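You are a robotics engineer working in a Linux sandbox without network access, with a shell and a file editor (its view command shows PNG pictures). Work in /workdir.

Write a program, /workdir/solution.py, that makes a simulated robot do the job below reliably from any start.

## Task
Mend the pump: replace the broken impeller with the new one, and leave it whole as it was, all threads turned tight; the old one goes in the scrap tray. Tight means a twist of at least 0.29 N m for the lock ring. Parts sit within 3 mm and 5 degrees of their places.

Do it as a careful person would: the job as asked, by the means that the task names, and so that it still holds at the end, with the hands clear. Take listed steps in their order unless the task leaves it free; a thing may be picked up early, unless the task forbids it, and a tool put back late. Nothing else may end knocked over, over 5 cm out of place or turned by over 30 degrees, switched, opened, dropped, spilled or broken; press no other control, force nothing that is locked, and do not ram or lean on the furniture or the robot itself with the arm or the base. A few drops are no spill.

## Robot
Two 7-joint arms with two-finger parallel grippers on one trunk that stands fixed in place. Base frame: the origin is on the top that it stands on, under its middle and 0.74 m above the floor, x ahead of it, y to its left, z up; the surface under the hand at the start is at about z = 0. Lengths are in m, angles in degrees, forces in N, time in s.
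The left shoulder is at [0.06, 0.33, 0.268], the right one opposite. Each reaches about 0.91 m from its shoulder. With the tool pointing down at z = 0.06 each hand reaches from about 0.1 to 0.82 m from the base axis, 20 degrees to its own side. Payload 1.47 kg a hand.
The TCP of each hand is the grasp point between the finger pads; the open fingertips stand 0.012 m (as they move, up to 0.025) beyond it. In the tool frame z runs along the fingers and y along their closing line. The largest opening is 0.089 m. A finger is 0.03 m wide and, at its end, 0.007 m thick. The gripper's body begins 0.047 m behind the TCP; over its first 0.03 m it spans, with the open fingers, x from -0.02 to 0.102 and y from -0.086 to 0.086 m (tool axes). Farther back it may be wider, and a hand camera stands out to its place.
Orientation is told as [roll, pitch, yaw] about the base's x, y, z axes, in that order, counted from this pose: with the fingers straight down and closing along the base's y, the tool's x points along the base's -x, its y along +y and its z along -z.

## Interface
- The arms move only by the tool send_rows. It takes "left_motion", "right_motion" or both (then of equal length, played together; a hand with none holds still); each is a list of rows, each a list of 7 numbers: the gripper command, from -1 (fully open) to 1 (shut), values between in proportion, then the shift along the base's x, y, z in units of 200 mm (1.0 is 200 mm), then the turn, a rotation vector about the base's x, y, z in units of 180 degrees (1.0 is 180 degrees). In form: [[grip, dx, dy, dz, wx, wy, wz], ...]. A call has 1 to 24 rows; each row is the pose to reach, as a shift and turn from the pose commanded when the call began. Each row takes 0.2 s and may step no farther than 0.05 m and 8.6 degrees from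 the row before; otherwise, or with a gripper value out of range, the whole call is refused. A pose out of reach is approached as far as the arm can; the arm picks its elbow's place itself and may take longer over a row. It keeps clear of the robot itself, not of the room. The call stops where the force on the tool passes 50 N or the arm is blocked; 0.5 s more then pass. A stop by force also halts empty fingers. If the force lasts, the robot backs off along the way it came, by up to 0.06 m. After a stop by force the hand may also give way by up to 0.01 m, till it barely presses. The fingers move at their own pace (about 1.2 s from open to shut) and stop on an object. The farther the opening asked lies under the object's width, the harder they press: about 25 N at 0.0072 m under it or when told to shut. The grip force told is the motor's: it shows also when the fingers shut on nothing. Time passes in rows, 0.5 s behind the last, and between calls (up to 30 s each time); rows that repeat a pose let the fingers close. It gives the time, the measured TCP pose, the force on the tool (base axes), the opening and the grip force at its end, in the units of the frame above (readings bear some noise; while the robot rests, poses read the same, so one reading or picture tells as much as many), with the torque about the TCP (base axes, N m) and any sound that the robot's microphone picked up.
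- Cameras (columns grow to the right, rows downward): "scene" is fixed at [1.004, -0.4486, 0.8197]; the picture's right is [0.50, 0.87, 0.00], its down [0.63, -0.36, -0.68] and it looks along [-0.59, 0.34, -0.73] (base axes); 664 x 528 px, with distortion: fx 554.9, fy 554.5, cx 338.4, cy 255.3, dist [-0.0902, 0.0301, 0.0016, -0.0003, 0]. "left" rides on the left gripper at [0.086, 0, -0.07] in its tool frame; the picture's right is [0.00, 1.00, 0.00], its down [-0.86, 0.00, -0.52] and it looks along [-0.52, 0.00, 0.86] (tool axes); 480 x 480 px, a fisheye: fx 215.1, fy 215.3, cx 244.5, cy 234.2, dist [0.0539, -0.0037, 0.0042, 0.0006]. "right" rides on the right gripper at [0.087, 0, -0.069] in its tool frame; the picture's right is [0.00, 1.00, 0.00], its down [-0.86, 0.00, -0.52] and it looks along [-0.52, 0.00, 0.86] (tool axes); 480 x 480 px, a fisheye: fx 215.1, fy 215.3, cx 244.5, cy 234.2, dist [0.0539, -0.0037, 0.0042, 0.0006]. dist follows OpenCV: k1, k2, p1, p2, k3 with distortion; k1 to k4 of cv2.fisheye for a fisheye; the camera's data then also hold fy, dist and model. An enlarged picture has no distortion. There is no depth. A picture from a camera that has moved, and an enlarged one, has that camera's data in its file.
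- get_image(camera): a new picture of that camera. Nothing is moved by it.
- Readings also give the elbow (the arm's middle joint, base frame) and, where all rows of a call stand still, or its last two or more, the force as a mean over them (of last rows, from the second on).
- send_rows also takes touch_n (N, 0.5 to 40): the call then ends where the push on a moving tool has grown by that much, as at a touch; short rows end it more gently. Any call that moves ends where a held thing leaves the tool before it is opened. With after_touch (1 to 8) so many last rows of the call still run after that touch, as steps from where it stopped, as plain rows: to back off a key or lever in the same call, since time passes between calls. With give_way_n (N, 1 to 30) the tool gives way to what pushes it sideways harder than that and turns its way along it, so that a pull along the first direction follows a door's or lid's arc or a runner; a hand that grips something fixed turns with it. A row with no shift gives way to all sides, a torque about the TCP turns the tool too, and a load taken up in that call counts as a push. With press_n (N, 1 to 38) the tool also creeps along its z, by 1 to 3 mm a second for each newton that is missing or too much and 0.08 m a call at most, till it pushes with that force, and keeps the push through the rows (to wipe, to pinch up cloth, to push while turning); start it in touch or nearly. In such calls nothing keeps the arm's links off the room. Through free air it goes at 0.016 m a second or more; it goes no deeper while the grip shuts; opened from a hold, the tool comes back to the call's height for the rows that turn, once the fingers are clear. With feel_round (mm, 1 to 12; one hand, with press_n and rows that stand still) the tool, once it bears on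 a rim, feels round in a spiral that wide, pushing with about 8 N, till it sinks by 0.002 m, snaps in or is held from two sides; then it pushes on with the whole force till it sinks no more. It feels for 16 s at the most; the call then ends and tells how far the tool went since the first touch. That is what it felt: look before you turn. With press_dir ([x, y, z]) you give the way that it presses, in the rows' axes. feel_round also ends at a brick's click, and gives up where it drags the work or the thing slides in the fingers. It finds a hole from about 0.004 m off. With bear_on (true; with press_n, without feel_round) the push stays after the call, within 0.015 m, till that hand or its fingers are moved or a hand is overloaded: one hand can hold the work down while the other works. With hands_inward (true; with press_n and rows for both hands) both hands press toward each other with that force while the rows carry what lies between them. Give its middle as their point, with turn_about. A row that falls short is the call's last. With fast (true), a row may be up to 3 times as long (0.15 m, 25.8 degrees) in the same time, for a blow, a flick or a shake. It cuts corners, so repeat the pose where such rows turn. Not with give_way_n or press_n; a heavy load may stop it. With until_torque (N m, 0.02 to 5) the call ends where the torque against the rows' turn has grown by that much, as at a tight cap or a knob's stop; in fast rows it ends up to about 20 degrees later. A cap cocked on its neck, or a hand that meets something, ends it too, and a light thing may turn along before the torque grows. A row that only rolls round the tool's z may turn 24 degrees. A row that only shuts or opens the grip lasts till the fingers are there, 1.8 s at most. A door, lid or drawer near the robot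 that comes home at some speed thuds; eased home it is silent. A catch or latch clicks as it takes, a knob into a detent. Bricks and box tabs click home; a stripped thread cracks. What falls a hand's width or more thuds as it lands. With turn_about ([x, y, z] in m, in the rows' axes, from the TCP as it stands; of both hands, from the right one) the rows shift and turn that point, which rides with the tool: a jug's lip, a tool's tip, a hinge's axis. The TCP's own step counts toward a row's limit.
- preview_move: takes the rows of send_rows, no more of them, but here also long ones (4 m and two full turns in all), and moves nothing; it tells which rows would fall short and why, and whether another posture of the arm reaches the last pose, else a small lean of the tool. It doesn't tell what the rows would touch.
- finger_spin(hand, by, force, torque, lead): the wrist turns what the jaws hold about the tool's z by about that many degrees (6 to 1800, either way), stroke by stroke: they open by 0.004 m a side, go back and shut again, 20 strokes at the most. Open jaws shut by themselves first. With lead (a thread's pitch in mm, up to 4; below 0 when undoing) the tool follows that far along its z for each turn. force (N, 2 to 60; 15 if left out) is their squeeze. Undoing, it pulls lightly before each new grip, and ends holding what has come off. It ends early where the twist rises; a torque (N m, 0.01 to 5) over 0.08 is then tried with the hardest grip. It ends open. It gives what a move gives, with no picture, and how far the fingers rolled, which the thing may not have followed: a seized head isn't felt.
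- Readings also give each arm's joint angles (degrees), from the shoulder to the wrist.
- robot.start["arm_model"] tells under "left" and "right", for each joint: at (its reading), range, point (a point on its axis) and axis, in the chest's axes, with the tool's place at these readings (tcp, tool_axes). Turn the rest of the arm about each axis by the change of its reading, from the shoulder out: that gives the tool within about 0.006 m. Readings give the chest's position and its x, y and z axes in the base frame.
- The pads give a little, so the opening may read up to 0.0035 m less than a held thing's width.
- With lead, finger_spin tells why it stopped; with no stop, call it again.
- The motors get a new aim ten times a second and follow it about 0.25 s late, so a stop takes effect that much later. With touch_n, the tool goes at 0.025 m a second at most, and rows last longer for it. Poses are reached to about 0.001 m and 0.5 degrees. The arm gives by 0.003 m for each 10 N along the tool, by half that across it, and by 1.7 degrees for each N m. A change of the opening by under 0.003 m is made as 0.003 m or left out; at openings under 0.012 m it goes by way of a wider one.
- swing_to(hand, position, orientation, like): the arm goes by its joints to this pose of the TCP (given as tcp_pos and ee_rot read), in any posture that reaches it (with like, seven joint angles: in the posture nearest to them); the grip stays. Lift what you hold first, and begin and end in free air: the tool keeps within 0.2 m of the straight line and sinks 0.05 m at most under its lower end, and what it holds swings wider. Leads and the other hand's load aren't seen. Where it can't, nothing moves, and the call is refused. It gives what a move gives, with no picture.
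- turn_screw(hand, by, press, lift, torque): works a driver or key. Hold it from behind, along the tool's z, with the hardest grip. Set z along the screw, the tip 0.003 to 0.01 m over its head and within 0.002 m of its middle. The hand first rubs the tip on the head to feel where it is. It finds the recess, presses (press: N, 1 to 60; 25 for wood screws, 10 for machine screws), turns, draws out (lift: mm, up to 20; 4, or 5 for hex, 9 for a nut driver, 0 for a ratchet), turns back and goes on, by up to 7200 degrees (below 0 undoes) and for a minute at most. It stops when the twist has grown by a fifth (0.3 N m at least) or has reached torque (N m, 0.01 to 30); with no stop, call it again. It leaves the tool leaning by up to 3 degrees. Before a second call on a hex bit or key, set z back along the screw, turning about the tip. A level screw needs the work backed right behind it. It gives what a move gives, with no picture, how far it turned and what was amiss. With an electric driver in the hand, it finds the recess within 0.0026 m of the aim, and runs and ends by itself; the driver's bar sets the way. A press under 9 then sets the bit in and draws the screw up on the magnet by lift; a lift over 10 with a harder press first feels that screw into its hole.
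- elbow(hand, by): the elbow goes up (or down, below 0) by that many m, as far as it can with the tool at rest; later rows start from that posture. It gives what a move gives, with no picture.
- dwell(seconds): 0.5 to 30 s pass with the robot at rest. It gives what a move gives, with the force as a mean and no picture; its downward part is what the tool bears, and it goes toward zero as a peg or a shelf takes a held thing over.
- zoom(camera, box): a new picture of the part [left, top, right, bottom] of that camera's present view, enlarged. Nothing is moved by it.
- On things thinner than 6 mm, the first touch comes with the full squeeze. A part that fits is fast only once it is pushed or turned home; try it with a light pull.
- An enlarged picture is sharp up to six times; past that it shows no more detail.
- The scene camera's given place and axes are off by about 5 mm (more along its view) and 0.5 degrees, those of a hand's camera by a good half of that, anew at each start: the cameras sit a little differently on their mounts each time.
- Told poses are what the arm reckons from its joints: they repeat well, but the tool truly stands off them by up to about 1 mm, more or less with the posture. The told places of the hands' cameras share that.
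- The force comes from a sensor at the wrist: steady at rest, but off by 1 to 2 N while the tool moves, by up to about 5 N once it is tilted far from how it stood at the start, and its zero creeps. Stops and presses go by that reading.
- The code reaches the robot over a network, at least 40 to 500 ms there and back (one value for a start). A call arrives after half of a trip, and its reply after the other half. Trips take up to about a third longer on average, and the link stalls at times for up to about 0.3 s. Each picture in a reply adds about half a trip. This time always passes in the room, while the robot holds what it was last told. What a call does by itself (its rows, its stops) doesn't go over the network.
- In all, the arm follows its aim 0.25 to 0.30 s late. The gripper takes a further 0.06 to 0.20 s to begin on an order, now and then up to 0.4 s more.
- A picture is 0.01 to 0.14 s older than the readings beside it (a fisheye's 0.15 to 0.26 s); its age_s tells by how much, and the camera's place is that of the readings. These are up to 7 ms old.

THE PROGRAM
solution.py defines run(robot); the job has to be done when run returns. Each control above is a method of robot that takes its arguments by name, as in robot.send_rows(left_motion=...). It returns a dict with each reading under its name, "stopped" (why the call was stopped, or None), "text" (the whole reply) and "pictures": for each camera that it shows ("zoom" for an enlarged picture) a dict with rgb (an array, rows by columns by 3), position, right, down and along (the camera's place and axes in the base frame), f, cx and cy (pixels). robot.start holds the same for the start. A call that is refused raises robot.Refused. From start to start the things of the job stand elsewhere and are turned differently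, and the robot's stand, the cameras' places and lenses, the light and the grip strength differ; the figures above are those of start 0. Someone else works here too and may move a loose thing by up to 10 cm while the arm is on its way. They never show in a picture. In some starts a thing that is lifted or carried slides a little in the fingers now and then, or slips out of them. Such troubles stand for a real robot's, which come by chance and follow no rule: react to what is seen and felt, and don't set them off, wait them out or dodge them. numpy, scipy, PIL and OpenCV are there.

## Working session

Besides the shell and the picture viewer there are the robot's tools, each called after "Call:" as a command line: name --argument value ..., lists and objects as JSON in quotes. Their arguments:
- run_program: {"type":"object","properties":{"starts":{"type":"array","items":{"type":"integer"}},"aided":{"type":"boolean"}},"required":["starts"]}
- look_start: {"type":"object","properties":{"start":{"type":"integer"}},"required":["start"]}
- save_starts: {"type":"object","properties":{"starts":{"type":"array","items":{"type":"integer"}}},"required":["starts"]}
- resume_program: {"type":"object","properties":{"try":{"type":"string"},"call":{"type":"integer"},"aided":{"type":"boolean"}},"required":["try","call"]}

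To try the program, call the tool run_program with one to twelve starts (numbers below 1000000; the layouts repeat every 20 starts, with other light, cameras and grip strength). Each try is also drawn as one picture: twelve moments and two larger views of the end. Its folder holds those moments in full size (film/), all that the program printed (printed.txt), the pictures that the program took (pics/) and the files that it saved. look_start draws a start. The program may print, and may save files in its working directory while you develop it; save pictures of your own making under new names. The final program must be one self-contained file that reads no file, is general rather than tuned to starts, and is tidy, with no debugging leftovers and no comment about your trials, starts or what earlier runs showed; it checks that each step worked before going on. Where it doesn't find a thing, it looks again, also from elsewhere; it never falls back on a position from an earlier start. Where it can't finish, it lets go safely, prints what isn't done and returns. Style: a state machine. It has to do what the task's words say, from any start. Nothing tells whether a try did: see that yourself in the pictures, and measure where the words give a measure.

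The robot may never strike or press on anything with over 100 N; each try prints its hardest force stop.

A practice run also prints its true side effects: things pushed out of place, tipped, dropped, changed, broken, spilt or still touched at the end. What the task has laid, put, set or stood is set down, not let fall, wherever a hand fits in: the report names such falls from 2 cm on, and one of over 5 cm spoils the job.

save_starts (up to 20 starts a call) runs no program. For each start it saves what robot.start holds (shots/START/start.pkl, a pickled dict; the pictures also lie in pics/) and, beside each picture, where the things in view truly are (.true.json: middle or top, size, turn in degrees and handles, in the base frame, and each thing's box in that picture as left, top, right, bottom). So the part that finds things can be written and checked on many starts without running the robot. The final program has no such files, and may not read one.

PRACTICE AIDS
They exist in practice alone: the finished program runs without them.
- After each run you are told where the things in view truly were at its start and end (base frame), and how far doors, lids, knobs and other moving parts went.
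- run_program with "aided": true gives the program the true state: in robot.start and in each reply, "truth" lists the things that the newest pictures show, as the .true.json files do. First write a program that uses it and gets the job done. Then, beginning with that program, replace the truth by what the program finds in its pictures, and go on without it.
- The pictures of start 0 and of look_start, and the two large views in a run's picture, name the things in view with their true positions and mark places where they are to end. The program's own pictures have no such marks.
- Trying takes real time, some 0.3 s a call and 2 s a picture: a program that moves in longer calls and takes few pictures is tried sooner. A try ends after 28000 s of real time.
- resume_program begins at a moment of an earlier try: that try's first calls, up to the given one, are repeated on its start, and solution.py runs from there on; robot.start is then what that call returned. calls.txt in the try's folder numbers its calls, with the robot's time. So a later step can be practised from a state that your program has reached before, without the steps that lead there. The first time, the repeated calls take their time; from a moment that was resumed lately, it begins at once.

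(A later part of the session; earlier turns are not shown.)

Call:
run_program --starts '[3]' --aided true

```text
start 3: the program ran to its end; ended at 737 s after 582 calls; force stops 0; side effects: none; picture: runs/018_start3/film.png
truly, at the start (base frame, m): new impeller middle [0.34, 0.059, 0.035], turned 92.0 degrees; pump cover middle [0.275, 0.15, 0.108], turned -90.0 degrees; lock ring middle [0.275, 0.15, 0.089], turned -90.0 degrees; pump scrap top [0.275, 0.42, 0.004], turned -90.0 degrees; scrap tray middle [0.275, 0.42, 0.015], turned -90.0 degrees; leaflet middle [0.54, 0.147, 0.133], turned -75.0 degrees; impeller holder middle [0.24, -0.04, 0.009], turned -90.0 degrees
truly, at the end (base frame, m): pump cover middle [0.275, 0.15, 0.108], turned -90.0 degrees; lock ring middle [0.275, 0.15, 0.089], turned -7.0 degrees; broken impeller middle [0.279, 0.412, 0.039], turned -29.0 degrees; pump scrap top [0.275, 0.42, 0.004], turned -90.0 degrees; impeller holder middle [0.24, -0.04, 0.009], turned -90.0 degrees; leaflet middle [0.54, 0.147, 0.133], turned -75.0 degrees; scrap tray middle [0.275, 0.42, 0.015], turned -90.0 degrees
Stopped: too many tries to screw on. Not done: the lock ring turned tight.
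{'grasp': 6, 'set_down': 2, 'insert': 3, 'screw_on': 16}
```

```bash
cd /workdir && cut -c1-210 runs/018_start3/log.txt | head -150
```

```text
   0.0 SURVEY [6] left tcp [348.5 401.  349.2] tw 166 gap 0.0888
    fit#0 closed pump left n1 sc 0.91 mid [272.3 149.   85.8] tilt 0.9 ERR [-2.7 -1.  -3.2] ttilt 0 (0.1s)
   7.7 MEASURE_PUMP [6] left tcp [348.5 400.9 349.2] tw 166 gap 0.0888
    fit#1 closed pump left n1 sc 0.97 mid [273.  150.1  86. ] tilt 0.6 ERR [-2.   0.1 -3. ] ttilt 0 (0.1s)
    fit#2 closed pump left n1 sc 0.96 mid [276.4 151.   86.8] tilt 0.7 ERR [ 1.4  1.  -2.2] ttilt 0 (0.1s)
    fit#3 closed pump left n1 sc 0.98 mid [274.1 149.9  86.9] tilt 0.6 ERR [-0.9 -0.1 -2.1] ttilt 0 (0.1s)
    fit#4 closed pump left n1 sc 0.97 mid [276.1 148.6  87. ] tilt 0.6 ERR [ 1.1 -1.4 -2. ] ttilt 0 (0.1s)
    fit#5 closed pump left n1 sc 0.96 mid [276.4 151.   86.9] tilt 0.6 ERR [ 1.4  1.  -2.1] ttilt 0 (0.1s)
    fit#6 closed pump left n1 sc 0.88 mid [276.4 150.5  87.5] tilt 0.8 ERR [ 1.4  0.5 -1.5] ttilt 0 (0.1s)
    fit#7 closed pump left n1 sc 0.89 mid [276.  148.8  87.3] tilt 0.8 ERR [ 1.  -1.2 -1.7] ttilt 0 (0.1s)
    fit#8 closed pump left n1 sc 0.96 mid [274.7 150.   87.4] tilt 0.7 ERR [-0.3 -0.  -1.6] ttilt 0 (0.1s)
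    calibrated 0.93 mid [275.6 149.8  89. ] tilt 0.0 ERR [ 0.6 -0.2 -0. ] ttilt 0 [ 0.1 -0.2 -0.9 -6.7 -2.1  2.7]
  43.4 LOCATE [6] left tcp [276.2 151.2 128.2] tw -120 gap 0.0888
    fit#9 lock ring left n1 sc 0.96 mid [275.1 149.6  89.3] tilt 0.9 ERR [ 0.1 -0.4  0.3] ttilt 0 (0.2s)
  45.3 GRASP [6] left tcp [276.2 151.2 128.2] tw -120 gap 0.0888
    choose_grip left (0, 0)
  64.0 UNSCREW [6] left tcp [274.9 150.  103.3] tw 0 gap 0.0571
  80.0 UNSCREW [6] left tcp [275.  150.1 105.1] tw 130 gap 0.0561
  94.6 UNSCREW [6] left tcp [275.  150.3 106.2] tw 130 gap 0.0575
 112.5 UNSCREW [6] left tcp [274.8 149.9 107.3] tw 130 gap 0.0575
 129.6 UNSCREW [6] left tcp [274.8 150.4 109. ] tw 130 gap 0.0565
 147.3 UNSCREW [6] left tcp [275.1 149.4 110.3] tw 130 gap 0.0575
 148.7 LIFT [6] left tcp [275.1 149.5 113.1] tw 130 gap 0.0575
 153.5 INSPECT [6] left tcp [275.  149.2 190.2] tw 130 gap 0.0575 held [ 0.3  0.7 24. ] ang 0.2
    fit#10 lock ring left n1 sc 0.92 mid [275.4 149.  175.9] tilt 0.7 ERR [ 0.4 -0.  -0.1] ttilt 0 (0.1s)
    measure_grip True [-0.3  0.6 24.2] -0.4
 154.3 SET_DOWN [6] left tcp [274.9 149.2 190.1] tw 130 gap 0.0575 held [-0.3  0.6 24.2] ang -0.4
    fit#11 lock ring left n1 sc 0.96 mid [371.7 -60.1  40.4] tilt 0.3 ERR [ 0.7 -0.1  0.4] ttilt 0 (0.1s)
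    measure_grip True [ 0.9 -0.5 23.7] -0.7
      ! 170.7 [0.3711, -0.06, 0.0242] [0.0, 0.1, 0.4] [-0.05, -0.02, -0.01] ["stopped in row 6 (left hand): the force on the tool changed by as much as was asked; the commanded pose now lies on the row's line, 
 170.7 LET_GO [6] left tcp [371.1 -60.   24.2] tw -0 gap 0.0575 held [ 0.9 -0.5 23.7] ang -0.7
 175.7 LOCATE [6] left tcp [370.6 -60.  190.2] tw -0 gap 0.0756
    fit#12 lock ring left n1 sc 0.95 mid [371.3 -59.6   7.7] tilt 0.7 ERR [ 0.3  0.4 -2.3] ttilt 0 (0.1s)
 176.5 LOCATE [5] left tcp [370.6 -60.1 189.9] tw -0 gap 0.0756
    fit#13 cover left n1 sc 0.86 mid [275.3 149.7 108.8] tilt 0.2 ERR [ 0.3 -0.3  0.8] ttilt 0 (0.1s)
 182.8 GRASP [5] left tcp [275.3 150.  329.7] tw -0 gap 0.0756
    choose_grip left (0, 0)
 198.9 LIFT [5] left tcp [275.3 149.8 131.2] tw 0 gap 0.0248
 203.3 INSPECT [5] left tcp [275.3 150.2 189.6] tw 0 gap 0.0248 held [-0.   0.2 45.4] ang -0.2
    fit#14 cover left n1 sc 0.96 mid [276.  149.8 166.6] tilt 0.0 ERR [ 1.  -0.2  0.6] ttilt 0 (0.1s)
    measure_grip True [ 0.8 -0.  45.9] 0.0
 204.1 SET_DOWN [5] left tcp [275.3 150.2 189.5] tw 0 gap 0.0248 held [ 0.8 -0.  45.9] ang 0.0
    fit#15 cover left n1 sc 0.96 mid [449.8 449.8  52.9] tilt 0.2 ERR [ 0.8 -0.2 -0.1] ttilt 0 (0.1s)
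    measure_grip True [ 0.4  0.4 45.9] -0.1
      ! 219.1 [0.4497, 0.4501, 0.0463] [0.1, 0.1, 0.4] [-0.04, 0.03, 0.0] ["stopped in row 7 (left hand): the force on the tool changed by as much as was asked; the commanded pose now lies on the row's line, as
 219.1 LET_GO [5] left tcp [449.7 450.1  46.3] tw 0 gap 0.0248 held [ 0.4  0.4 45.9] ang -0.1
 223.8 LOCATE [5] left tcp [449.1 449.8 190.6] tw 0 gap 0.0428
    fit#16 cover left n1 sc 0.83 mid [450.3 449.4  23. ] tilt 0.1 ERR [ 0.3 -0.6 -0. ] ttilt 0 (0.1s)
 224.6 LOCATE [4] left tcp [449.1 449.8 190.2] tw 0 gap 0.0428
    fit#17 broken impeller left n1 sc 0.71 mid [275.3 149.6  75.1] tilt 0.0 ERR [ 0.3 -0.4  0.1] ttilt 0 (0.1s)
 231.5 GRASP [4] left tcp [275.7 150.1 329.7] tw 0 gap 0.0428
      preview: left hand would fall short: row 3 (row 3: joint 2, 4 at its end (1 is at the shoulder); short by 0.076 m and 0.0 degrees; another posture of
      preview: left hand would fall short: row 3 (row 3: joint 2, 4 at its end (1 is at the shoulder); short by 0.089 m and 0.0 degrees; another posture of
      preview: left hand would fall short: row 3 (row 3: joint 2, 4 at its end (1 is at the shoulder); short by 0.059 m and 0.0 degrees; another posture of
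    choose_grip left (0, 0)
 246.8 LIFT [4] left tcp [275.6 149.6 118.4] tw 0 gap 0.012
 251.4 INSPECT [4] left tcp [275.4 150.1 189.1] tw 0 gap 0.012 held [-0.4  0.2 77.8] ang -0.1
    fit#18 broken impeller left n1 sc 0.84 mid [275.3 150.3 145.1] tilt 0.6 ERR [0.3 0.3 0.1] ttilt 0 (0.1s)
    measure_grip True [-0.  -0.1 78.4] 0.5
 252.2 SCRAP [4] left tcp [275.4 150.  189. ] tw -0 gap 0.012 held [-0.  -0.1 78.4] ang 0.5
    fit#19 broken impeller left n1 sc 0.84 mid [280.  412.1  80.3] tilt 0.1 ERR [ 1.   0.1 -0.7] ttilt 0 (0.1s)
    measure_grip True [-0.   0.6 78.6] 0.3
      ! 266.3 [0.2801, 0.4123, 0.0823] [0.2, 0.2, 0.5] [-0.05, 0.04, -0.01] ["stopped in row 6 (left hand): the force on the tool changed by as much as was asked; the commanded pose now lies on the row's line, 
 266.3 LET_GO [4] left tcp [280.1 412.3  82.3] tw -0 gap 0.012 held [-0.   0.6 78.6] ang 0.3
 270.9 LOCATE [4] left tcp [279.7 411.8 189.8] tw -0 gap 0.0309
    fit#20 broken impeller left n1 sc 0.74 mid [279.7 411.4  38.3] tilt 0.1 ERR [ 0.7 -0.6 -0.7] ttilt 0 (0.1s)
 271.6 LOCATE [3] left tcp [279.8 411.8 189.7] tw -0 gap 0.0309
    fit#21 new impeller left n1 sc 0.85 mid [340.   58.8  35.5] tilt 0.4 ERR [ 0.  -0.2  0.5] ttilt 0 (0.1s)
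 278.2 GRASP [3] left tcp [276.2 150.2 330.2] tw 0 gap 0.0309
    choose_grip left (0, 0)
    fit#22 new impeller left n1 sc 0.68 mid [341.   59.1  35.2] tilt 0.1 ERR [1.  0.1 0.2] ttilt 0 (0.1s)
    fit#23 new impeller left n1 sc 0.73 mid [340.6  59.   34.9] tilt 0.2 ERR [ 0.6  0.  -0.1] ttilt 0 (0.1s)
 304.0 LIFT [3] left tcp [341.3  59.2  76.1] tw -0 gap 0.012
 309.0 INSPECT [3] left tcp [340.9  58.8 189.7] tw -0 gap 0.012 held [-0.2  0.6 75.7] ang 0.2
    fit#24 new impeller left n1 sc 0.91 mid [340.5  59.3 148.1] tilt 0.6 ERR [0.5 0.3 0.1] ttilt 1 (0.1s)
    measure_grip True [-0.4  0.1 75.8] 0.2
 309.8 INSERT [3] left tcp [340.8  58.8 189.4] tw 0 gap 0.012 held [-0.4  0.1 75.8] ang 0.2
    fit#25 new impeller left n1 sc 0.94 mid [275.8 149.4 136.8] tilt 0.5 ERR [ 0.8 -0.6 -0.2] ttilt 0 (0.1s)
    measure_grip True [-0.1  0.1 76.4] 0.3
      ! 334.7 [0.276, 0.149, 0.116] [0.4, 0.6, 0.0] [-0.06, 0.07, 0.0] ["stopped in row 5 (left hand): the force on the tool changed by as much as was asked; the commanded pose now lies on the row's line, as fa
 334.7 LET_GO [3] left tcp [276. 149. 116.] tw 0 gap 0.012 held [-0.1  0.1 76.4] ang 0.3
 338.9 LOCATE [3] left tcp [275.6 149.9 190.6] tw -0 gap 0.0309
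    fit#26 new impeller left n1 sc 0.76 mid [276.2 148.7  75.7] tilt 0.2 ERR [ 1.2 -0.3  0.7] ttilt 0 (0.1s)
 339.7 LOCATE [2] left tcp [275.6 149.8 190.4] tw -0 gap 0.0309
    fit#27 cover left n1 sc 0.92 mid [449.6 449.2  22.6] tilt 0.2 ERR [-0.4 -0.8 -0.4] ttilt 0 (0.1s)
 346.6 GRASP [2] left tcp [450.6 448.8 329.7] tw 0 gap 0.0309
    choose_grip left (0, 0)
    fit#28 cover left n1 sc 0.90 mid [450.5 449.7  23.4] tilt 0.1 ERR [ 0.5 -0.3  0.4] ttilt 0 (0.1s)
    fit#29 cover left n1 sc 0.92 mid [450.5 449.9  23.5] tilt 0.1 ERR [ 0.5 -0.1  0.5] ttilt 0 (0.1s)
 372.5 LIFT [2] left tcp [450.7 449.8  46.1] tw -0 gap 0.0248
 377.9 INSPECT [2] left tcp [450.7 449.8 190.1] tw -0 gap 0.0248 held [-0.2 -0.1 45.6] ang 0.0
    fit#30 cover left n1 sc 0.94 mid [450.6 448.9 167.3] tilt 0.0 ERR [ 0.6 -0.1  0.3] ttilt 0 (0.2s)
    measure_grip True [-0.4  0.8 45.5] -0.0
 378.7 INSERT [2] left tcp [450.7 449.8 189.8] tw -0 gap 0.0248 held [-0.4  0.8 45.5] ang -0.0
    fit#31 cover left n1 sc 0.94 mid [276.7 150.3 143.9] tilt 0.1 ERR [ 0.7 -0.7 -0.1] ttilt 0 (0.1s)
    measure_grip True [-0.2  0.  45.6] 0.1
      ! 402.2 [0.2762, 0.1494, 0.1309] [0.1, 0.5, 0.2] [-0.06, 0.01, -0.01] ["stopped in row 9 (left hand): the force on the tool changed by as much as was asked; the commanded pose now lies on the row's line, 
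 402.2 LET_GO [2] left tcp [276.2 149.4 130.9] tw -0 gap 0.0248 held [-0.2  0.  45.6] ang 0.1
 406.4 LOCATE [2] left tcp [275.3 150.2 190.4] tw -0 gap 0.0428
    fit#32 cover left n1 sc 0.87 mid [276.1 149.7 108.2] tilt 0.1 ERR [ 1.1 -0.3  0.2] ttilt 0 (0.2s)
 407.1 LOCATE [1] left tcp [275.3 150.2 190.2] tw -0 gap 0.0428
    fit#33 lock ring left n1 sc 0.92 mid [370.6 -59.1   5.3] tilt 1.1 ERR [-0.4  0.9 -4.7] ttilt 0 (0.2s)
 413.3 GRASP [1] left tcp [371.5 -60.1 329.9] tw 0 gap 0.0428
    choose_grip left (0, 0)
    fit#34 lock ring left n1 sc 0.97 mid [371.9 -60.2   9.8] tilt 0.2 ERR [ 0.9 -0.2 -0.2] ttilt 0 (0.2s)
    fit#35 lock ring left n1 sc 0.98 mid [371.9 -60.3   9.8] tilt 0.1 ERR [ 0.9 -0.3 -0.2] ttilt 0 (0.2s)
 441.1 LIFT [1] left tcp [371.5 -60.2  24.1] tw -0 gap 0.0575
 446.5 INSPECT [1] left tcp [371.8 -60.2 191. ] tw -0 gap 0.0575 held [ 0.2 -0.1 24.3] ang -0.2
    fit#36 lock ring left n1 sc 0.92 mid [372.4 -60.1 176.2] tilt 0.5 ERR [ 0.4 -0.1  0.2] ttilt 0 (0.2s)
    measure_grip True [ 0.5 -0.5 24. ] -0.5
 447.3 INSERT [1] left tcp [371.6 -59.9 190.2] tw -0 gap 0.0575 held [ 0.5 -0.5 24. ] ang -0.5
    fit#37 lock ring left n1 sc 0.95 mid [276.  149.9 153.5] tilt 0.3 ERR [ 1.  -0.1 -0.5] ttilt 1 (0.2s)
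    measure_grip True [ 0.8 -0.5 24.1] -0.7
      ! 471.1 [0.2751, 0.1501, 0.1095] [0.7, 0.6, 0.1] [-0.08, 0.01, 0.02] ["stopped in row 11 (left hand): the force on the tool changed by as much as was asked; the commanded pose now lies on the row's line, 
 471.1 LET_GO [1] left tcp [275.1 150.1 109.5] tw -0 gap 0.0575 held [ 0.8 -0.5 24.1] ang -0.7
 475.3 LOCATE [1] left tcp [274.2 150.2 189.6] tw 0 gap 0.0756
    fit#38 lock ring left n1 sc 0.95 mid [275.7 149.7  94.7] tilt 0.9 ERR [ 0.7 -0.3 -0.3] ttilt 0 (0.1s)
 476.1 SCREW_ON [0] left tcp [274.2 150.1 189.5] tw 0 gap 0.0756
    fit#39 lock ring left n1 sc 0.88 mid [275.7 150.   95.1] tilt 0.1 ERR [0.7 0.  0.1] ttilt 0 (0.2s)
    ring_height 6.08
    wrist_twist 0.0 tw 130.1 z 0.1095
 494.4 SCREW_ON [0] left tcp [275.3 150.2 107.8] tw -130 gap 0.058
    fit#40 lock ring left n1 sc 0.90 mid [275.7 150.   93.8] tilt 0.3 ERR [ 0.7 -0.  -0.2] ttilt 0 (0.2s)
    ring_height 4.78
    wrist_twist 0.0 tw 129.9 z 0.1088
 512.3 SCREW_ON [0] left tcp [274.4 150.1 108.3] tw -130 gap 0.0575
    fit#41 lock ring left n1 sc 0.90 mid [275.6 150.   91.9] tilt 0.2 ERR [ 0.6 -0.  -0.1] ttilt 0 (0.2s)
    ring_height 2.92
    wrist_twist 0.0 tw 130.0 z 0.1077
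 526.4 SCREW_ON [0] left tcp [275.4 150.2 106.4] tw -130 gap 0.0565
    fit#42 lock ring left n1 sc 0.90 mid [275.5 150.   90.7] tilt 0.2 ERR [ 0.5 -0.  -0.3] ttilt 0 (0.2s)
    ring_height 1.67
    wrist_twist 0.0 tw 130.1 z 0.106
 565.2 SCREW_ON [0] left tcp [275.  149.9 103.9] tw -130 gap 0.0575
    fit#43 lock ring left n1 sc 0.91 mid [275.5 149.9  89.4] tilt 0.3 ERR [ 0.5 -0.1  0.4] ttilt 0 (0.1s)
    ring_height 0.38
    wrist_twist 0.0 tw 130.0 z 0.1046
      ! 583.3 [0.275, 0.1497, 0.1033] [0.7, -1.2, -0.3] [-0.26, -0.14, -0.14] ['stopped in row 17 (left hand): the torque grew by the amount asked; the commanded pose is now the measured one']
    wrist_twist -0.15 tw 92.4 z 0.1032
 584.5 SCREW_ON [0] left tcp [275.  149.7 103.2] tw 92 gap 0.0575
    fit#44 lock ring left n1 sc 0.89 mid [275.8 150.   89. ] tilt 0.2 ERR [ 0.8 -0.  -0. ] ttilt 0 (0.1s)
    ring_height -0.01
    wrist_twist -0.01 tw 129.9 z 0.1035
      ! 597.4 [0.2751, 0.1497, 0.1033] [1.5, -1.6, -0.4] [-0.05, -0.15, 0.02] ['stopped in row 2 (left hand): the torque grew by the amount asked; the commanded pose is now the measured one']
    wrist_twist 0.22 tw 129.3 z 0.1032
    wrist_twist -0.24 tw 128.3 z 0.1027
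 600.8 SCREW_ON [0] left tcp [274.9 149.7 102.7] tw 128 gap 0.058
    fit#45 lock ring left n1 sc 0.89 mid [275.6 150.   89.2] tilt 0.1 ERR [ 0.6 -0.   0.2] ttilt 0 (0.1s)
    ring_height 0.2
    wrist_twist 0.0 tw 129.7 z 0.1037
```

```bash
cd /workdir && wc -l src/*.py && cat src/d_job.py
```

```text
  173 src/a_base.py
   95 src/aided0.py
  390 src/b_vision.py
  121 src/c_arm.py
   21 src/cam0.py
  666 src/d_job.py
   76 src/dev.py
   16 src/e2.py
   66 src/e3.py
    4 src/e_run.py
   98 src/motion0.py
 1726 total


# ---------------------------------------------------------------------------- the job

ASIDE, TRAY, PUMP = "off the pump", "in the scrap tray", "in its place on the pump"
STEPS = [(RING, ASIDE), (COVER, ASIDE), (OLD, TRAY), (NEW, PUMP), (COVER, PUMP), (RING, PUMP)]

# Heights of a part's foot on its way in: clear of the pump, where the close fit begins, and where it is let go.
Entry = namedtuple("Entry", "above gate rest")
ENTRIES = {NEW: Entry(0.103, 0.075, 0.040), COVER: Entry(0.121, 0.091, 0.085), RING: Entry(0.143, 0.095, 0.0855)}
FEELERS = 0.0008 * np.array([(0, 0), (1, 0), (-1, 0), (0, 1), (0, -1), (2, 0), (-2, 0),
                             (1, 1), (-1, -1), (1, -1), (-1, 1), (0, 2), (0, -2)])

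TRAVEL = 0.19          # height of the TCP at which a held part clears the pump
LOOKOUT = 0.33         # height of the TCP at which the hand clears all that is on the table
SPARE = 0.019          # how much wider than a part the fingers open
TWISTS = (0, 30, -30, 60, -60, 90, -90, 120, -120)
LEANS = (0, -22, 22, -38)
LEAN_RANGE = (-50.0, 32.0)
STROKE = 130.0         # a stroke on the ring runs between these twists to either side
PITCH = 0.002
TIGHT = 0.29           # the least twist that counts as tight
TORQUE = 0.48          # the twist aimed at
SURE, LIKELY = 0.65, 0.52
MAX_VISITS = 15


class Slipped(Exception):
    """The held part has left the fingers."""


class Blocked(Exception):
    """A move didn't get to its goal."""


class Stuck(Exception):
    """The job can't be finished."""


def fingertips(frame, gap):
    tip = fingertip(gap)
    return frame.world(np.array([(x, y, tip) for x in (-0.015, 0.015) for y in (-gap / 2, gap / 2)]))


def hand_points(frame, gap):
    """Points on the outside of the fingers, the gripper's body and its camera."""
    fingers = [(-0.015, 0.012, 0.02), (0.015, 0.012, 0.02), (0.0, 0.025, -0.005), (0.0, 0.042, -0.04)]
    body = [(0.1, 0.025, -0.05), (0.06, 0.015, -0.047), (0.12, 0.02, -0.08), (-0.06, 0.02, -0.13)]
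    half = [(x, y + gap / 2, z) for x, y, z in fingers] + body
    return frame.world(np.array([(x, side * y, z) for x, y, z in half for side in (-1, 1)]))


class Job:
    """The state machine. Each state is a method that does one thing and returns the next state."""

    def __init__(self, robot):
        self.robot = robot
        readings = Readings(robot)
        self.main, self.helper = Arm(readings, "left"), Arm(readings, "right")
        self.arm = self.main      # the arm at work; the other one is parked
        self.scene = Camera(robot, "scene")
        self.room = Room()
        self.steps = list(STEPS)
        self.visits = Counter()
        self.pump = None          # the pump's axis, on the table
        self.tray = None
        self.known = {}           # where each part was last seen or put
        self.held = None          # the held part's pose in the tool's frame
        self.bad_spots = []
        self.twist_reached = 0.0

    @property
    def part(self):
        return self.steps[0][0] if self.steps else RING

    def run(self):
        state, trouble = self.survey, None
        while state and not trouble:
            self.visits[len(self.steps), state.__name__] += 1
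            try:
                if max(self.visits.values()) > MAX_VISITS:
                    raise Stuck(f"too many tries to {state.__name__.replace('_', ' ')}")
                state = state()
            except Slipped:
                state = self.recover
            except (Blocked, self.robot.Refused):
                state = self.back_off
            except Stuck as reason:
                trouble = reason
        if trouble:
            self.give_up(trouble)

    # ------------------------------------------------------------------------ states

    def survey(self):
        """Find the pump, give the work to the arm on its side and park the other one."""
        for arm in (self.main, self.helper):
            self.room.add(arm.camera.first)
        pose = self.search(CLOSED)
        if pose is None:
            raise Stuck("the pump is nowhere to be seen")
        self.known[CLOSED] = pose
        if (pose.foot[1] < -0.02) == (self.main.side == "left"):
            self.main, self.helper = self.helper, self.main
        self.arm = self.helper
        self.take_over(self.main)
        return self.measure_pump

    def measure_pump(self):
        """Look round from over the pump, then measure its axis and the camera's place from all sides."""
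        arm, pose = self.arm, self.known[CLOSED]
        arm.fingers(MAX_GAP)
        twist = math.copysign(120.0, arm.twist_of(arm.aim))
        views = []
        for height in (LOOKOUT, 0.2, 0.128):
            for share in (1, 0, -1):
                self.travel(arm.frame(at(pose.foot, height), share * twist), direct=share != 1 or height < TRAVEL)
                arm.wait()
                if height == LOOKOUT:
                    self.look_round(arm.camera)
                else:
                    views.append(arm.camera.close_up(CLOSED.middle(pose), 0.055))
            twist = -twist
            if height > TRAVEL:
                pose = self.sight(CLOSED, arm.camera, CLOSED.middle(pose)).pose
                if pose is None:
                    return self.survey
                pose = Pose(at(pose.foot, CLOSED.seat), UP)
        pose, score = calibrate(views, pose)
        if score < SURE:
            return self.measure_pump
        self.pump = at(pose.foot, 0.0)
        self.known = {part: Pose(at(self.pump, part.seat), UP) for part in (RING, COVER, OLD)}
        return self.locate

    def locate(self):
        """See where the present step's part is, and tick the step off if it is where it belongs."""
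        part, goal = self.steps[0]
        pose = self.search(part)
        if pose is None:
            raise Stuck(f"the {part.name} is nowhere to be seen")
        self.known[part] = pose
        if not self.has_arrived(part, pose, goal):
            return self.grasp
        self.steps.pop(0)
        return self.locate if self.steps else self.screw_on

    def grasp(self):
        """Come down on the part, looking on the way that it is still there, and shut the fingers on it."""
        part, pose = self.part, self.known[self.part]
        twist, lean = self.choose_grip(part, pose)
        arm = self.arm
        arm.fingers(part.width + SPARE)
        for last in (False, True):
            grip, hover = self.grip_frames(part, pose, twist, lean)
            if last:
                self.move(hover, 0.01)
                arm.settle()
                if self.move(grip, 0.004, touch_n=5):
                    if norm(arm.tool.pos - grip.pos) > 0.006:
                        raise Blocked
                    self.move(arm.aim.moved(UP * 0.0015))
            elif self.travel(hover):
                raise Blocked
            if not self.is_seated(part, pose):
                seen = self.sight(part, arm.camera, part.middle(pose), pose, thorough=False).pose
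                if seen is None or not self.is_near(part, seen, pose, 0.004 if last else 0.015):
                    return self.back_off
                pose = self.known[part] = seen
        arm.settle()
        if not self.shut_on(part):
            return self.back_off
        return self.unscrew if part is RING and self.is_seated(part, pose) else self.lift

    def unscrew(self):
        """Pull lightly at the ring; as long as it holds, undo it by another stroke."""
        arm = self.arm
        grip, before = arm.aim, arm.tool.pos[2]
        arm.play([grip.moved(UP * 0.003)] * 4)
        if arm.tool.pos[2] - before > 0.002:
            self.known[RING] = Pose(at(self.pump, arm.tool.pos[2] - RING.hold), UP)
            return self.lift
        self.move(grip)
        arm.fingers(RING.width + SPARE)
        self.move(arm.frame(grip.pos, -STROKE))
        arm.settle()
        if not self.shut_on(RING):
            return self.back_off
        height = min(grip.pos[2] + PITCH * STROKE / 180, ENTRIES[RING].rest + RING.hold + 0.001)
        self.move(arm.frame(at(grip.pos, height), STROKE))
        return self.unscrew

    def lift(self):
        """Ease the part up and out, and bring it to the height for carrying."""
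        start = self.arm.aim
        self.held = self.known[self.part].within(self.arm.tool)
        if self.move(start.moved(UP * 0.02), 0.004, touch_n=12):
            self.move(start)
            self.held = None
            return self.back_off
        self.move(start.moved(UP * 0.055), 0.01)
        self.move(start.at_height(TRAVEL), 0.02)
        return self.inspect

    def inspect(self):
        """Look at how the part sits in the fingers and decide where it goes."""
        goal = self.steps[0][1]
        measured = self.measure_grip()
        if goal == TRAY:
            return self.scrap
        if goal == PUMP and measured and self.arm is self.main and self.is_straight():
            return self.insert
        return self.set_down

    def set_down(self):
        """Put the part on a free spot of the table, as upright as this grip allows."""
        lean, upright = self.resting_lean()
        foot_outward = 0.0 if self.held_angle() > 0 else 180.0
        for spot in self.free_spots():
            frames = [self.placing(spot, 0.0, twist, lean) for twist in TWISTS]
            costs = [abs(wrap(twist + (0.0 if upright else foot_outward))) / (300 if upright else 60) for twist in TWISTS]
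            choice = self.easiest(frames, costs, self.part.width + SPARE, tries=4)
            if choice is not None:
                self.bad_spots.append(spot)
                self.travel(frames[choice].moved(UP * 0.03))
                self.lower_onto(0.0)
                self.bad_spots.pop()
                return self.let_go
        raise Stuck("there is no free spot on the table within reach")

    def scrap(self):
        """Put the part down in the tray, looking on the way that the tray is still there."""
        lean, _ = self.resting_lean()
        frame = self.tray and self.tray_frame(self.held, lean)
        if frame is None:
            return self.set_down
        spot = self.part.middle(self.held.out_of(frame))
        for goal in (frame.at_height(TRAVEL), frame.moved(UP * (Tray.HEIGHT + 0.012))):
            self.travel(goal)
            self.tray = Tray.seen_in(self.arm.camera.wide())
            if self.tray is None or self.tray.depth(spot) < 0.022:
                return self.back_off
        self.lower_onto(Tray.FLOOR)
        return self.let_go

    def insert(self):
        """One try at lowering the part into its place; each further try aims a little aside."""
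        arm, part, entry = self.arm, self.part, ENTRIES[self.part]
        tries = self.visits[len(self.steps), "insert"] - 1
        centre = (self.pump + at(self.known[COVER].foot, 0.0)) / 2 if part is RING else self.pump
        centre = centre + arm.frame(centre).rot[:, :2] @ FEELERS[tries % len(FEELERS)]
        self.travel(self.placing(centre, entry.above, 0.0, self.held_angle()))
        if not (self.measure_grip() and self.is_straight()):
            return self.set_down
        above = self.placing(centre, entry.above, 0.0, self.held_angle())
        self.move(above, 0.01)
        arm.settle()
        if not self.move(above.moved(UP * (entry.gate + 0.004 - entry.above)), 0.003, touch_n=4):
            arm.settle()
            bottom = above.moved(UP * (entry.rest - 0.004 - entry.above))
            for _ in range(3):
                self.move(arm.aim.at_height(bottom.pos[2]), 0.0015, touch_n=3)
                depth = self.held.out_of(arm.tool).foot[2]
                if depth < entry.rest + 0.002 or depth > entry.gate - 0.003:
                    break
            if depth < entry.gate - 0.004:
                return self.let_go
        self.move(arm.aim.at_height(above.pos[2]), 0.006)
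        return self.set_down if tries % 5 == 4 else self.insert

    def let_go(self):
        self.known[self.part] = self.held.out_of(self.arm.tool)
        self.held = None
        self.arm.fingers(self.part.width + SPARE)
        self.move(self.arm.aim.moved(UP * 0.04), 0.01)
        self.rise()
        return self.locate

    def screw_on(self):
        """One stroke of doing the ring up: briskly while it is far from home, then slowly till the twist rises."""
        arm = self.arm
        arm.fingers(RING.width + SPARE)
        start = arm.frame(at(self.pump, self.known[RING].foot[2] + RING.hold), STROKE)
        if self.travel(start, direct=apart(arm.aim.pos, self.pump) < 0.004):
            raise Blocked
        arm.settle()
        left = self.ring_height()
        if left is None or left > 0.004 and self.visits[0, "screw_on"] % 7 == 0:
            return self.refit
        zero = self.wrist_twist()
        if not self.shut_on(RING):
            return self.back_off
        pace = 8.0 if left > 0.0024 else 1.0
        if self.move(arm.frame(start.pos, -STROKE), turn_step=pace, press_n=4, until_torque=0.15):
            for _ in range(12):
                self.twist_reached = self.wrist_twist() - zero
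                if self.twist_reached > (TORQUE if left < 0.0024 else 0.12) or self.twist_reached < 0.08:
                    break
                self.move(Frame(arm.aim.pos, turn(-UP * 1.0) @ arm.aim.rot))
            if self.twist_reached > 0.12:
                return self.check
        return self.screw_on

    def check(self):
        """Let go of the ring and see that it sits as deep as at first, with the cover under it."""
        self.arm.fingers(RING.width + SPARE)
        self.move(self.arm.aim.at_height(0.15), 0.01)
        closed = Pose(at(self.pump, CLOSED.seat), UP)
        seen = self.sight(CLOSED, self.arm.camera, CLOSED.middle(closed), closed, thorough=False).pose
        left = self.ring_height()
        if seen is None or left is None or left > 0.0015 or seen.tilt > 3.0:
            return self.refit
        return self.finish if self.twist_reached > 1.2 * TIGHT else self.screw_on

    def refit(self):
        """The ring doesn't go home: take it off again and start over from the cover."""
        self.steps = [(RING, ASIDE), (COVER, PUMP), (RING, PUMP)]
        self.visits = Counter({key: count for key, count in self.visits.items() if key[1] == "refit"})
        if self.visits[0, "refit"] > 2:
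            raise Stuck("the lock ring doesn't go home")
        return self.back_off

    def finish(self):
        self.travel(self.arm.frame(at(self.pump, LOOKOUT)))
        print(f"The pump is mended; its lock ring was turned tight with {self.twist_reached:.2f} N m.")
        return None

    def recover(self):
        """The part has slipped out: let it come to rest and look for it under the hand."""
        below = self.part.middle(self.held.out_of(self.arm.tool))
< truncated lines 344-398 >
...m.pos[2] > TRAVEL + 0.02:
            self.move(goal.at_height(TRAVEL), step)
        return self.move(goal, 0.005, touch_n=6)

    def rise(self):
        if self.arm.aim.pos[2] < TRAVEL - 0.001:
            self.move(self.arm.aim.at_height(TRAVEL), 0.03 if self.held is None else 0.01)
        self.arm.aim = self.arm.tool

    def take_over(self, arm):
        """Park the working arm, high up on its own side, and go on with this one."""
        if arm is not self.arm:
            idle = self.arm
            raised = idle.aim.at_height(max(idle.aim.pos[2], 0.38))
            for frame in (raised, idle.frame(raised.pos, 30 * idle.sense),
                          idle.frame((0.33, 0.8 * idle.shoulder[1], 0.42), 30 * idle.sense)):
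                idle.go(frame)
            self.arm = arm

    def shut_on(self, part):
        self.arm.fingers(0.0)
        return abs(self.arm.gap - part.width) < 0.005

    def lower_onto(self, floor):
        """Lower the held part till it bears on the floor of that height."""
        self.measure_grip()
        for _ in range(3):
            above = self.part.lowest(self.held.out_of(self.arm.tool)) - floor
            if above > 0.012 and not self.move(self.arm.aim.moved(UP * (0.008 - above)), 0.004, touch_n=4):
                above = 0.008
            if self.move(self.arm.aim.moved(-UP * (above + 0.008)), 0.002, touch_n=3):
                if self.part.lowest(self.held.out_of(self.arm.tool)) < floor + 0.005:
                    return
            self.measure_grip()
            if abs(self.part.lowest(self.held.out_of(self.arm.tool)) - floor) < 0.005:
                return
        raise Blocked

    def wrist_twist(self):
        """The torque about the vertical on the resting tool."""
        self.arm.wait(3)
        return float(self.arm.read("wrist_torque")[2])

    # ------------------------------------------------------------------------ planning

    def clearance(self, points):
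        """For a table of points, how far the nearest thing is, not counting the present part."""
        pump = np.maximum(apart(points, self.pump) - 0.05, points[..., 2] - 0.09)
        parts = [norm(points - part.middle(pose)) - 0.035 for part, pose in self.known.items() if part is not self.part]
        return np.min([self.room.clearance(points), pump, points[..., 2] + 0.1, *parts], axis=0)

    def easiest(self, frames, costs, gap, tries):
        """The index of the cheapest frame that the arm reaches, counting in how crowded the hand is there."""
        points = np.array([hand_points(frame, gap) for frame in frames])
        crowding = np.clip(1 - self.clearance(points) / 0.025, 0.0, 3.0) + 5 * (points[:, 8:, 2:] < 0.005).any(axis=1)
        for index in np.argsort(np.array(costs) + 8 * crowding.mean(axis=1))[:tries]:
            if self.arm.reaches(self.route(frames[index])):
                return index
        return None

    def grip_frames(self, part, pose, twist, lean):
        """The tool's frame for gripping the part, and the one from which it sets out for that."""
        gap = part.width + SPARE
        if pose.tilt < 35.0:
            way = UP if pose.tilt < 5.0 else pose.axis
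            grip = self.arm.frame(pose.point(part.hold - 0.016) + way * 0.016, twist, lean)
            grip = Frame(grip.pos, swing(UP, way) @ grip.rot)
        else:
            way, point = UP, pose.point(part.hold - 0.013)
            rot = self.arm.frame(point, twist, lean).rot if pose.tilt > 160.0 else tool_axes(heading(pose.axis) + twist, lean)
            grip = Frame(point - 0.016 * rot[:, 2], rot)
        floor = max(part.lowest(pose), HOUSING.height if part in (OLD, NEW) and self.is_seated(part, pose) else 0.0)
        grip = grip.moved(way * max(0.0, floor + 0.002 - fingertips(grip, part.width)[:, 2].min()) / way[2])
        hover = grip.moved(way * (part.highest(pose) + 0.01 - fingertips(grip, gap)[:, 2].min()) / way[2])
        return grip, hover

    def choose_grip(self, part, pose):
        """Choose the arm, and give the twist and lean with which it is to grip the part."""
        for_tray = self.steps[0][1] == TRAY
        if for_tray and self.tray is None and not any(self.look_round(camera) and self.tray for camera in self.lookouts()):
            raise Stuck("the scrap tray is nowhere to be seen")
        if pose.tilt < 35.0:
            options = [(twist, lean, abs(twist) / 300 + abs(lean) / 7) for lean in LEANS for twist in TWISTS]
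        elif pose.tilt > 160.0:
            options = [(twist, LEAN_RANGE[0], abs(twist) / 300) for twist in TWISTS]
        else:
            options = [(0, LEAN_RANGE[0], 5.0 if for_tray else 0.0), (0, 0, 2.5), (180, 0, 3.0), (0, -22, 4.0), (180, -22, 4.0)]
        for arm in (self.main, self.helper):
            self.take_over(arm)
            grips = [self.grip_frames(part, pose, twist, lean)[0] for twist, lean, _ in options]
            costs = [cost for _, _, cost in options]
            if for_tray and pose.tilt < 35.0:
                suits = {lean: self.tray_frame(Pose(UP * part.hold, -UP), lean) is not None for lean in LEANS[:2]}
                costs = [cost + 20 * (not suits.get(lean, False)) for _, lean, cost in options]
            choice = self.easiest(grips, costs, part.width + SPARE, tries=len(options))
            if choice is not None:
                return options[choice][:2]
        raise Stuck(f"the {part.name} is out of reach")

    def held_angle(self):
        """The lean of the tool that would make the held part upright."""
        return math.degrees(math.atan2(-self.held.axis[0], -self.held.axis[2]))

    def is_straight(self):
        """Whether the held part lies along the tool and is gripped well enough to be fitted."""
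        return abs(self.held_angle()) < 7.0 and abs(self.held.foot[2] - self.part.hold - 0.003) < 0.009

    def resting_lean(self):
        """The lean with which to put the held part down, and whether it then ends upright."""
        angle = self.held_angle()
        for rest in self.part.rests:
            wanted = angle - math.copysign(rest, angle)
            lean = float(np.clip(wanted, *LEAN_RANGE))
            if abs(wanted - lean) <= self.part.rock:
                return lean, rest == 0.0
        return lean, False

    def placing(self, point, floor, twist, lean, held=None):
        """The tool's frame that has the held part's middle over the point and its lowest edge on the floor."""
        frame = self.arm.frame(point, twist, lean)
        pose = (held or self.held).out_of(frame)
        return frame.moved(at(point - self.part.middle(pose), floor - self.part.lowest(pose)))

    def tray_frame(self, held, lean):
        """A frame within reach that puts a part held like that into the tray, as near its middle as can be."""
        inward = unit(self.arm.shoulder - self.tray.centre)
        for shift in (0.0, 0.015, -0.015, 0.03, -0.03, 0.042):
            spot = self.tray.centre + inward * shift
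            frame = self.placing(spot, Tray.FLOOR, 0.0, lean, held)
            if self.tray.depth(spot) > 0.028 and self.arm.reaches([frame.at_height(TRAVEL), frame]):
                return frame
        return None

    def free_spots(self):
        """Spots on the bare table with room round them, handy for the main arm, best first."""
        grid = table_grid(0.01, 0.01)
        room = self.clearance(grid)
        merit = np.minimum(room, 0.1) - 0.08 * apart(grid, self.pump)
        for arm in (self.main, self.arm):
            merit -= 0.6 * np.maximum(abs(apart(grid, arm.shoulder) - 0.43) - 0.14, 0.0)
        merit -= 0.4 * np.maximum(0.2 - grid[..., 0], 0.0) + 0.4 * np.maximum(-self.arm.sense * grid[..., 1] - 0.08, 0.0)
        usable = room > 0.045
        for spot in self.bad_spots:
            usable &= apart(grid, spot) > 0.05
        for _ in range(8):
            if usable.any():
                spot = at(grid[usable][merit[usable].argmax()], 0.0)
                usable &= apart(grid, spot) > 0.05
                yield spot

    # ------------------------------------------------------------------------ looking

    def is_seated(self, part, pose):
        """Whether the part sits straight on the pump's axis, no higher than where it is let go."""
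        rest = ENTRIES[part].rest if part in ENTRIES else part.seat
        return apart(part.middle(pose), self.pump) < 0.004 and pose.foot[2] < rest + 0.0035 and pose.tilt < 4.5

    def has_arrived(self, part, pose, goal):
        if goal == PUMP:
            return self.is_seated(part, pose)
        if goal == ASIDE:
            return part.lowest(pose) < 0.03
        return self.tray is not None and self.tray.depth(part.middle(pose)) > 0.008 and part.lowest(pose) < 0.015

    @staticmethod
    def is_near(part, pose, other, distance):
        return norm(part.middle(pose) - part.middle(other)) < distance and angle_between(pose.axis, other.axis) < 12.0

    def hiding(self, part):
        """The solids behind which some of the part may be hidden."""
        if self.pump is None:
            return []
        return [(HOUSING, Pose(self.pump, UP))] + [
            (other, pose) for other, pose in self.known.items() if other is not part and part is not CLOSED]

    def look_round(self, camera):
        view = camera.wide()
        if camera.arm:
            self.room.add(view)
            self.tray = Tray.seen_in(view) or self.tray
        return view

    def lookouts(self, near=None):
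        """Bring one camera after another to a new view of the table."""
        if self.pump is None:
            yield from (self.main.camera, self.helper.camera, self.scene)
        centre = at((0.35, 0.0), 0.0) if self.pump is None else self.pump
        around = [centre + 0.17 * turn(UP * bearing)[:, 0] for bearing in (-90, 90, 180, 0)]
        plan = [(near, 0), (near, 110)] if near is not None else []
        plan += [(centre, twist) for twist in (0, 110, -110)] + [(point, twist) for point in around for twist in (0, 110)]
        for point, twist in plan:
            frame = self.arm.frame(at(point, LOOKOUT), twist * self.arm.sense)
            if frame.pos[0] > 0.1 and self.arm.reaches(self.route(frame)):
                self.rise()
                self.move(self.arm.aim.at_height(max(self.arm.aim.pos[2], 0.28)))
                self.travel(frame)
                yield self.arm.camera
        yield from (self.scene, (self.helper if self.arm is self.main else self.main).camera)

    def search(self, part):
        """The part's pose: looked for where it was last known, then all over the table. None if it isn't found."""
        last = self.known.get(part)
        near = last and part.middle(last)
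        if last and apart(near, self.arm.aim.pos) < 0.05:
            seen = self.sight(part, self.arm.camera, near, last)
            if seen.score > SURE:
                self.look_round(self.arm.camera)
                return seen.pose
        for camera in self.lookouts(near):
            view = self.look_round(camera)
            best = self.sight(part, camera, near, last) if last else Fit(None, 0.0)
            for place in likely_places(part, view, 0.1 if part is CLOSED else 0.03, 4):
                if best.score < SURE:
                    best = max(best, self.sight(part, camera, place), key=lambda fit: fit.score)
            if best.pose is not None:
                return best.pose
        return None

    def guesses(self, part, view, point, expected):
        """Rounds of groups of poses that the part may have near the line of sight to the point, usual ones first."""
        def on(floor, tilt=0.0, bearing=0.0):
            pose = part.resting(point, floor, tilt, bearing)
            return pose.moved(view.on_plane(view.project(point), part.middle(pose), UP) - part.middle(pose))

        yield [[expected or on(part.seat if part is CLOSED else 0.0)]]
        if part is not CLOSED:
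            floors, groups = [0.0, 0.018], []
            if apart(part.middle(on(0.08)), self.pump) < 0.07:
                floors += [0.075, HOUSING.height]
                groups += [[Pose(at(self.pump, z), UP)] for z in {part.seat, *ENTRIES.get(part, (0.075,))[-2:]}]
            for tilt in (*part.rests, 15.0, 35.0, 55.0):
                bearings = range(0, 360, 15 if tilt > 50 else 30) if 0 < tilt < 180 else [0]
                groups += [[on(floor, tilt, bearing) for bearing in bearings] for floor in floors]
            yield groups

    def sight(self, part, camera, point, expected=None, thorough=True):
        """Take a close look at a point. Gives the part's pose if it is there, and how sure that is."""
        if camera.arm:
            camera.arm.wait(1)
        view = camera.close_up(point, 0.065 if thorough else 0.05)
        best = Fit(None, LIKELY)
        for groups in self.guesses(part, view, point, expected) if view else ():
            fit = best_fit(part, view, groups, [0.01, 0.01, 0.005, 4.0, 4.0, 4.0], 0.03, others=self.hiding(part))
            if fit.score > best.score and part.lowest(fit.pose) > -0.008:
                best = fit
            if best.score > SURE or not thorough:
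                break
        return best if best.pose else Fit(None, 0.0)

    def measure_grip(self):
        """Look at where the held part sits between the fingers. Gives whether that could be made out."""
        self.arm.wait(1)
        part, tool = self.part, self.arm.tool
        view = self.arm.camera.close_up(part.middle(self.held.out_of(tool)), 0.047)
        if view is None:
            return False
        pinch = np.array([0.0, 0.0, 0.016])
        centred = self.held.moved(-pinch - [0.0, part.middle(self.held)[1], 0.0])
        best = Fit(None, LIKELY)
        for shifts, tilts in (((0.0,), (0.0,)), ((-0.006, -0.003, 0.0, 0.003, 0.006), (-20.0, -10.0, 0.0, 10.0, 20.0))):
            groups = [[centred.out_of(Frame(pinch + [shift, 0.0, 0.0], turn([0.0, tilt, 0.0]))).out_of(tool)
                       for tilt in tilts] for shift in shifts]
            fit = best_fit(part, view, groups, [0.001, 0.005, 0.005, 3.0, 1.0, 1.0], 0.015,
                           tool.rot[:, [1, 2, 0]], self.hiding(part))
            best = max(best, fit, key=lambda fit: fit.score)
            if best.score > 0.8:
                break
        if best.pose:
            self.held = best.pose.within(tool)
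        return best.pose is not None

    def ring_height(self):
        """How far the ring on the pump stands over its seat, or None if it isn't seen to sit straight there."""
        last = Pose(at(self.pump, self.known[RING].foot[2]), UP)
        self.arm.wait(1)
        view = self.arm.camera.close_up(RING.middle(last), 0.047)
        pose, score = best_fit(RING, view, [[last]], [0.0005, 0.003, 0.0005, 2.0, 2.0, 2.0], 0.008,
                               self.arm.tool.rot[:, [1, 2, 0]], self.hiding(RING))
        if score < LIKELY or pose.tilt > 4.5:
            return None
        self.known[RING] = pose
        return pose.foot[2] - RING.seat
```

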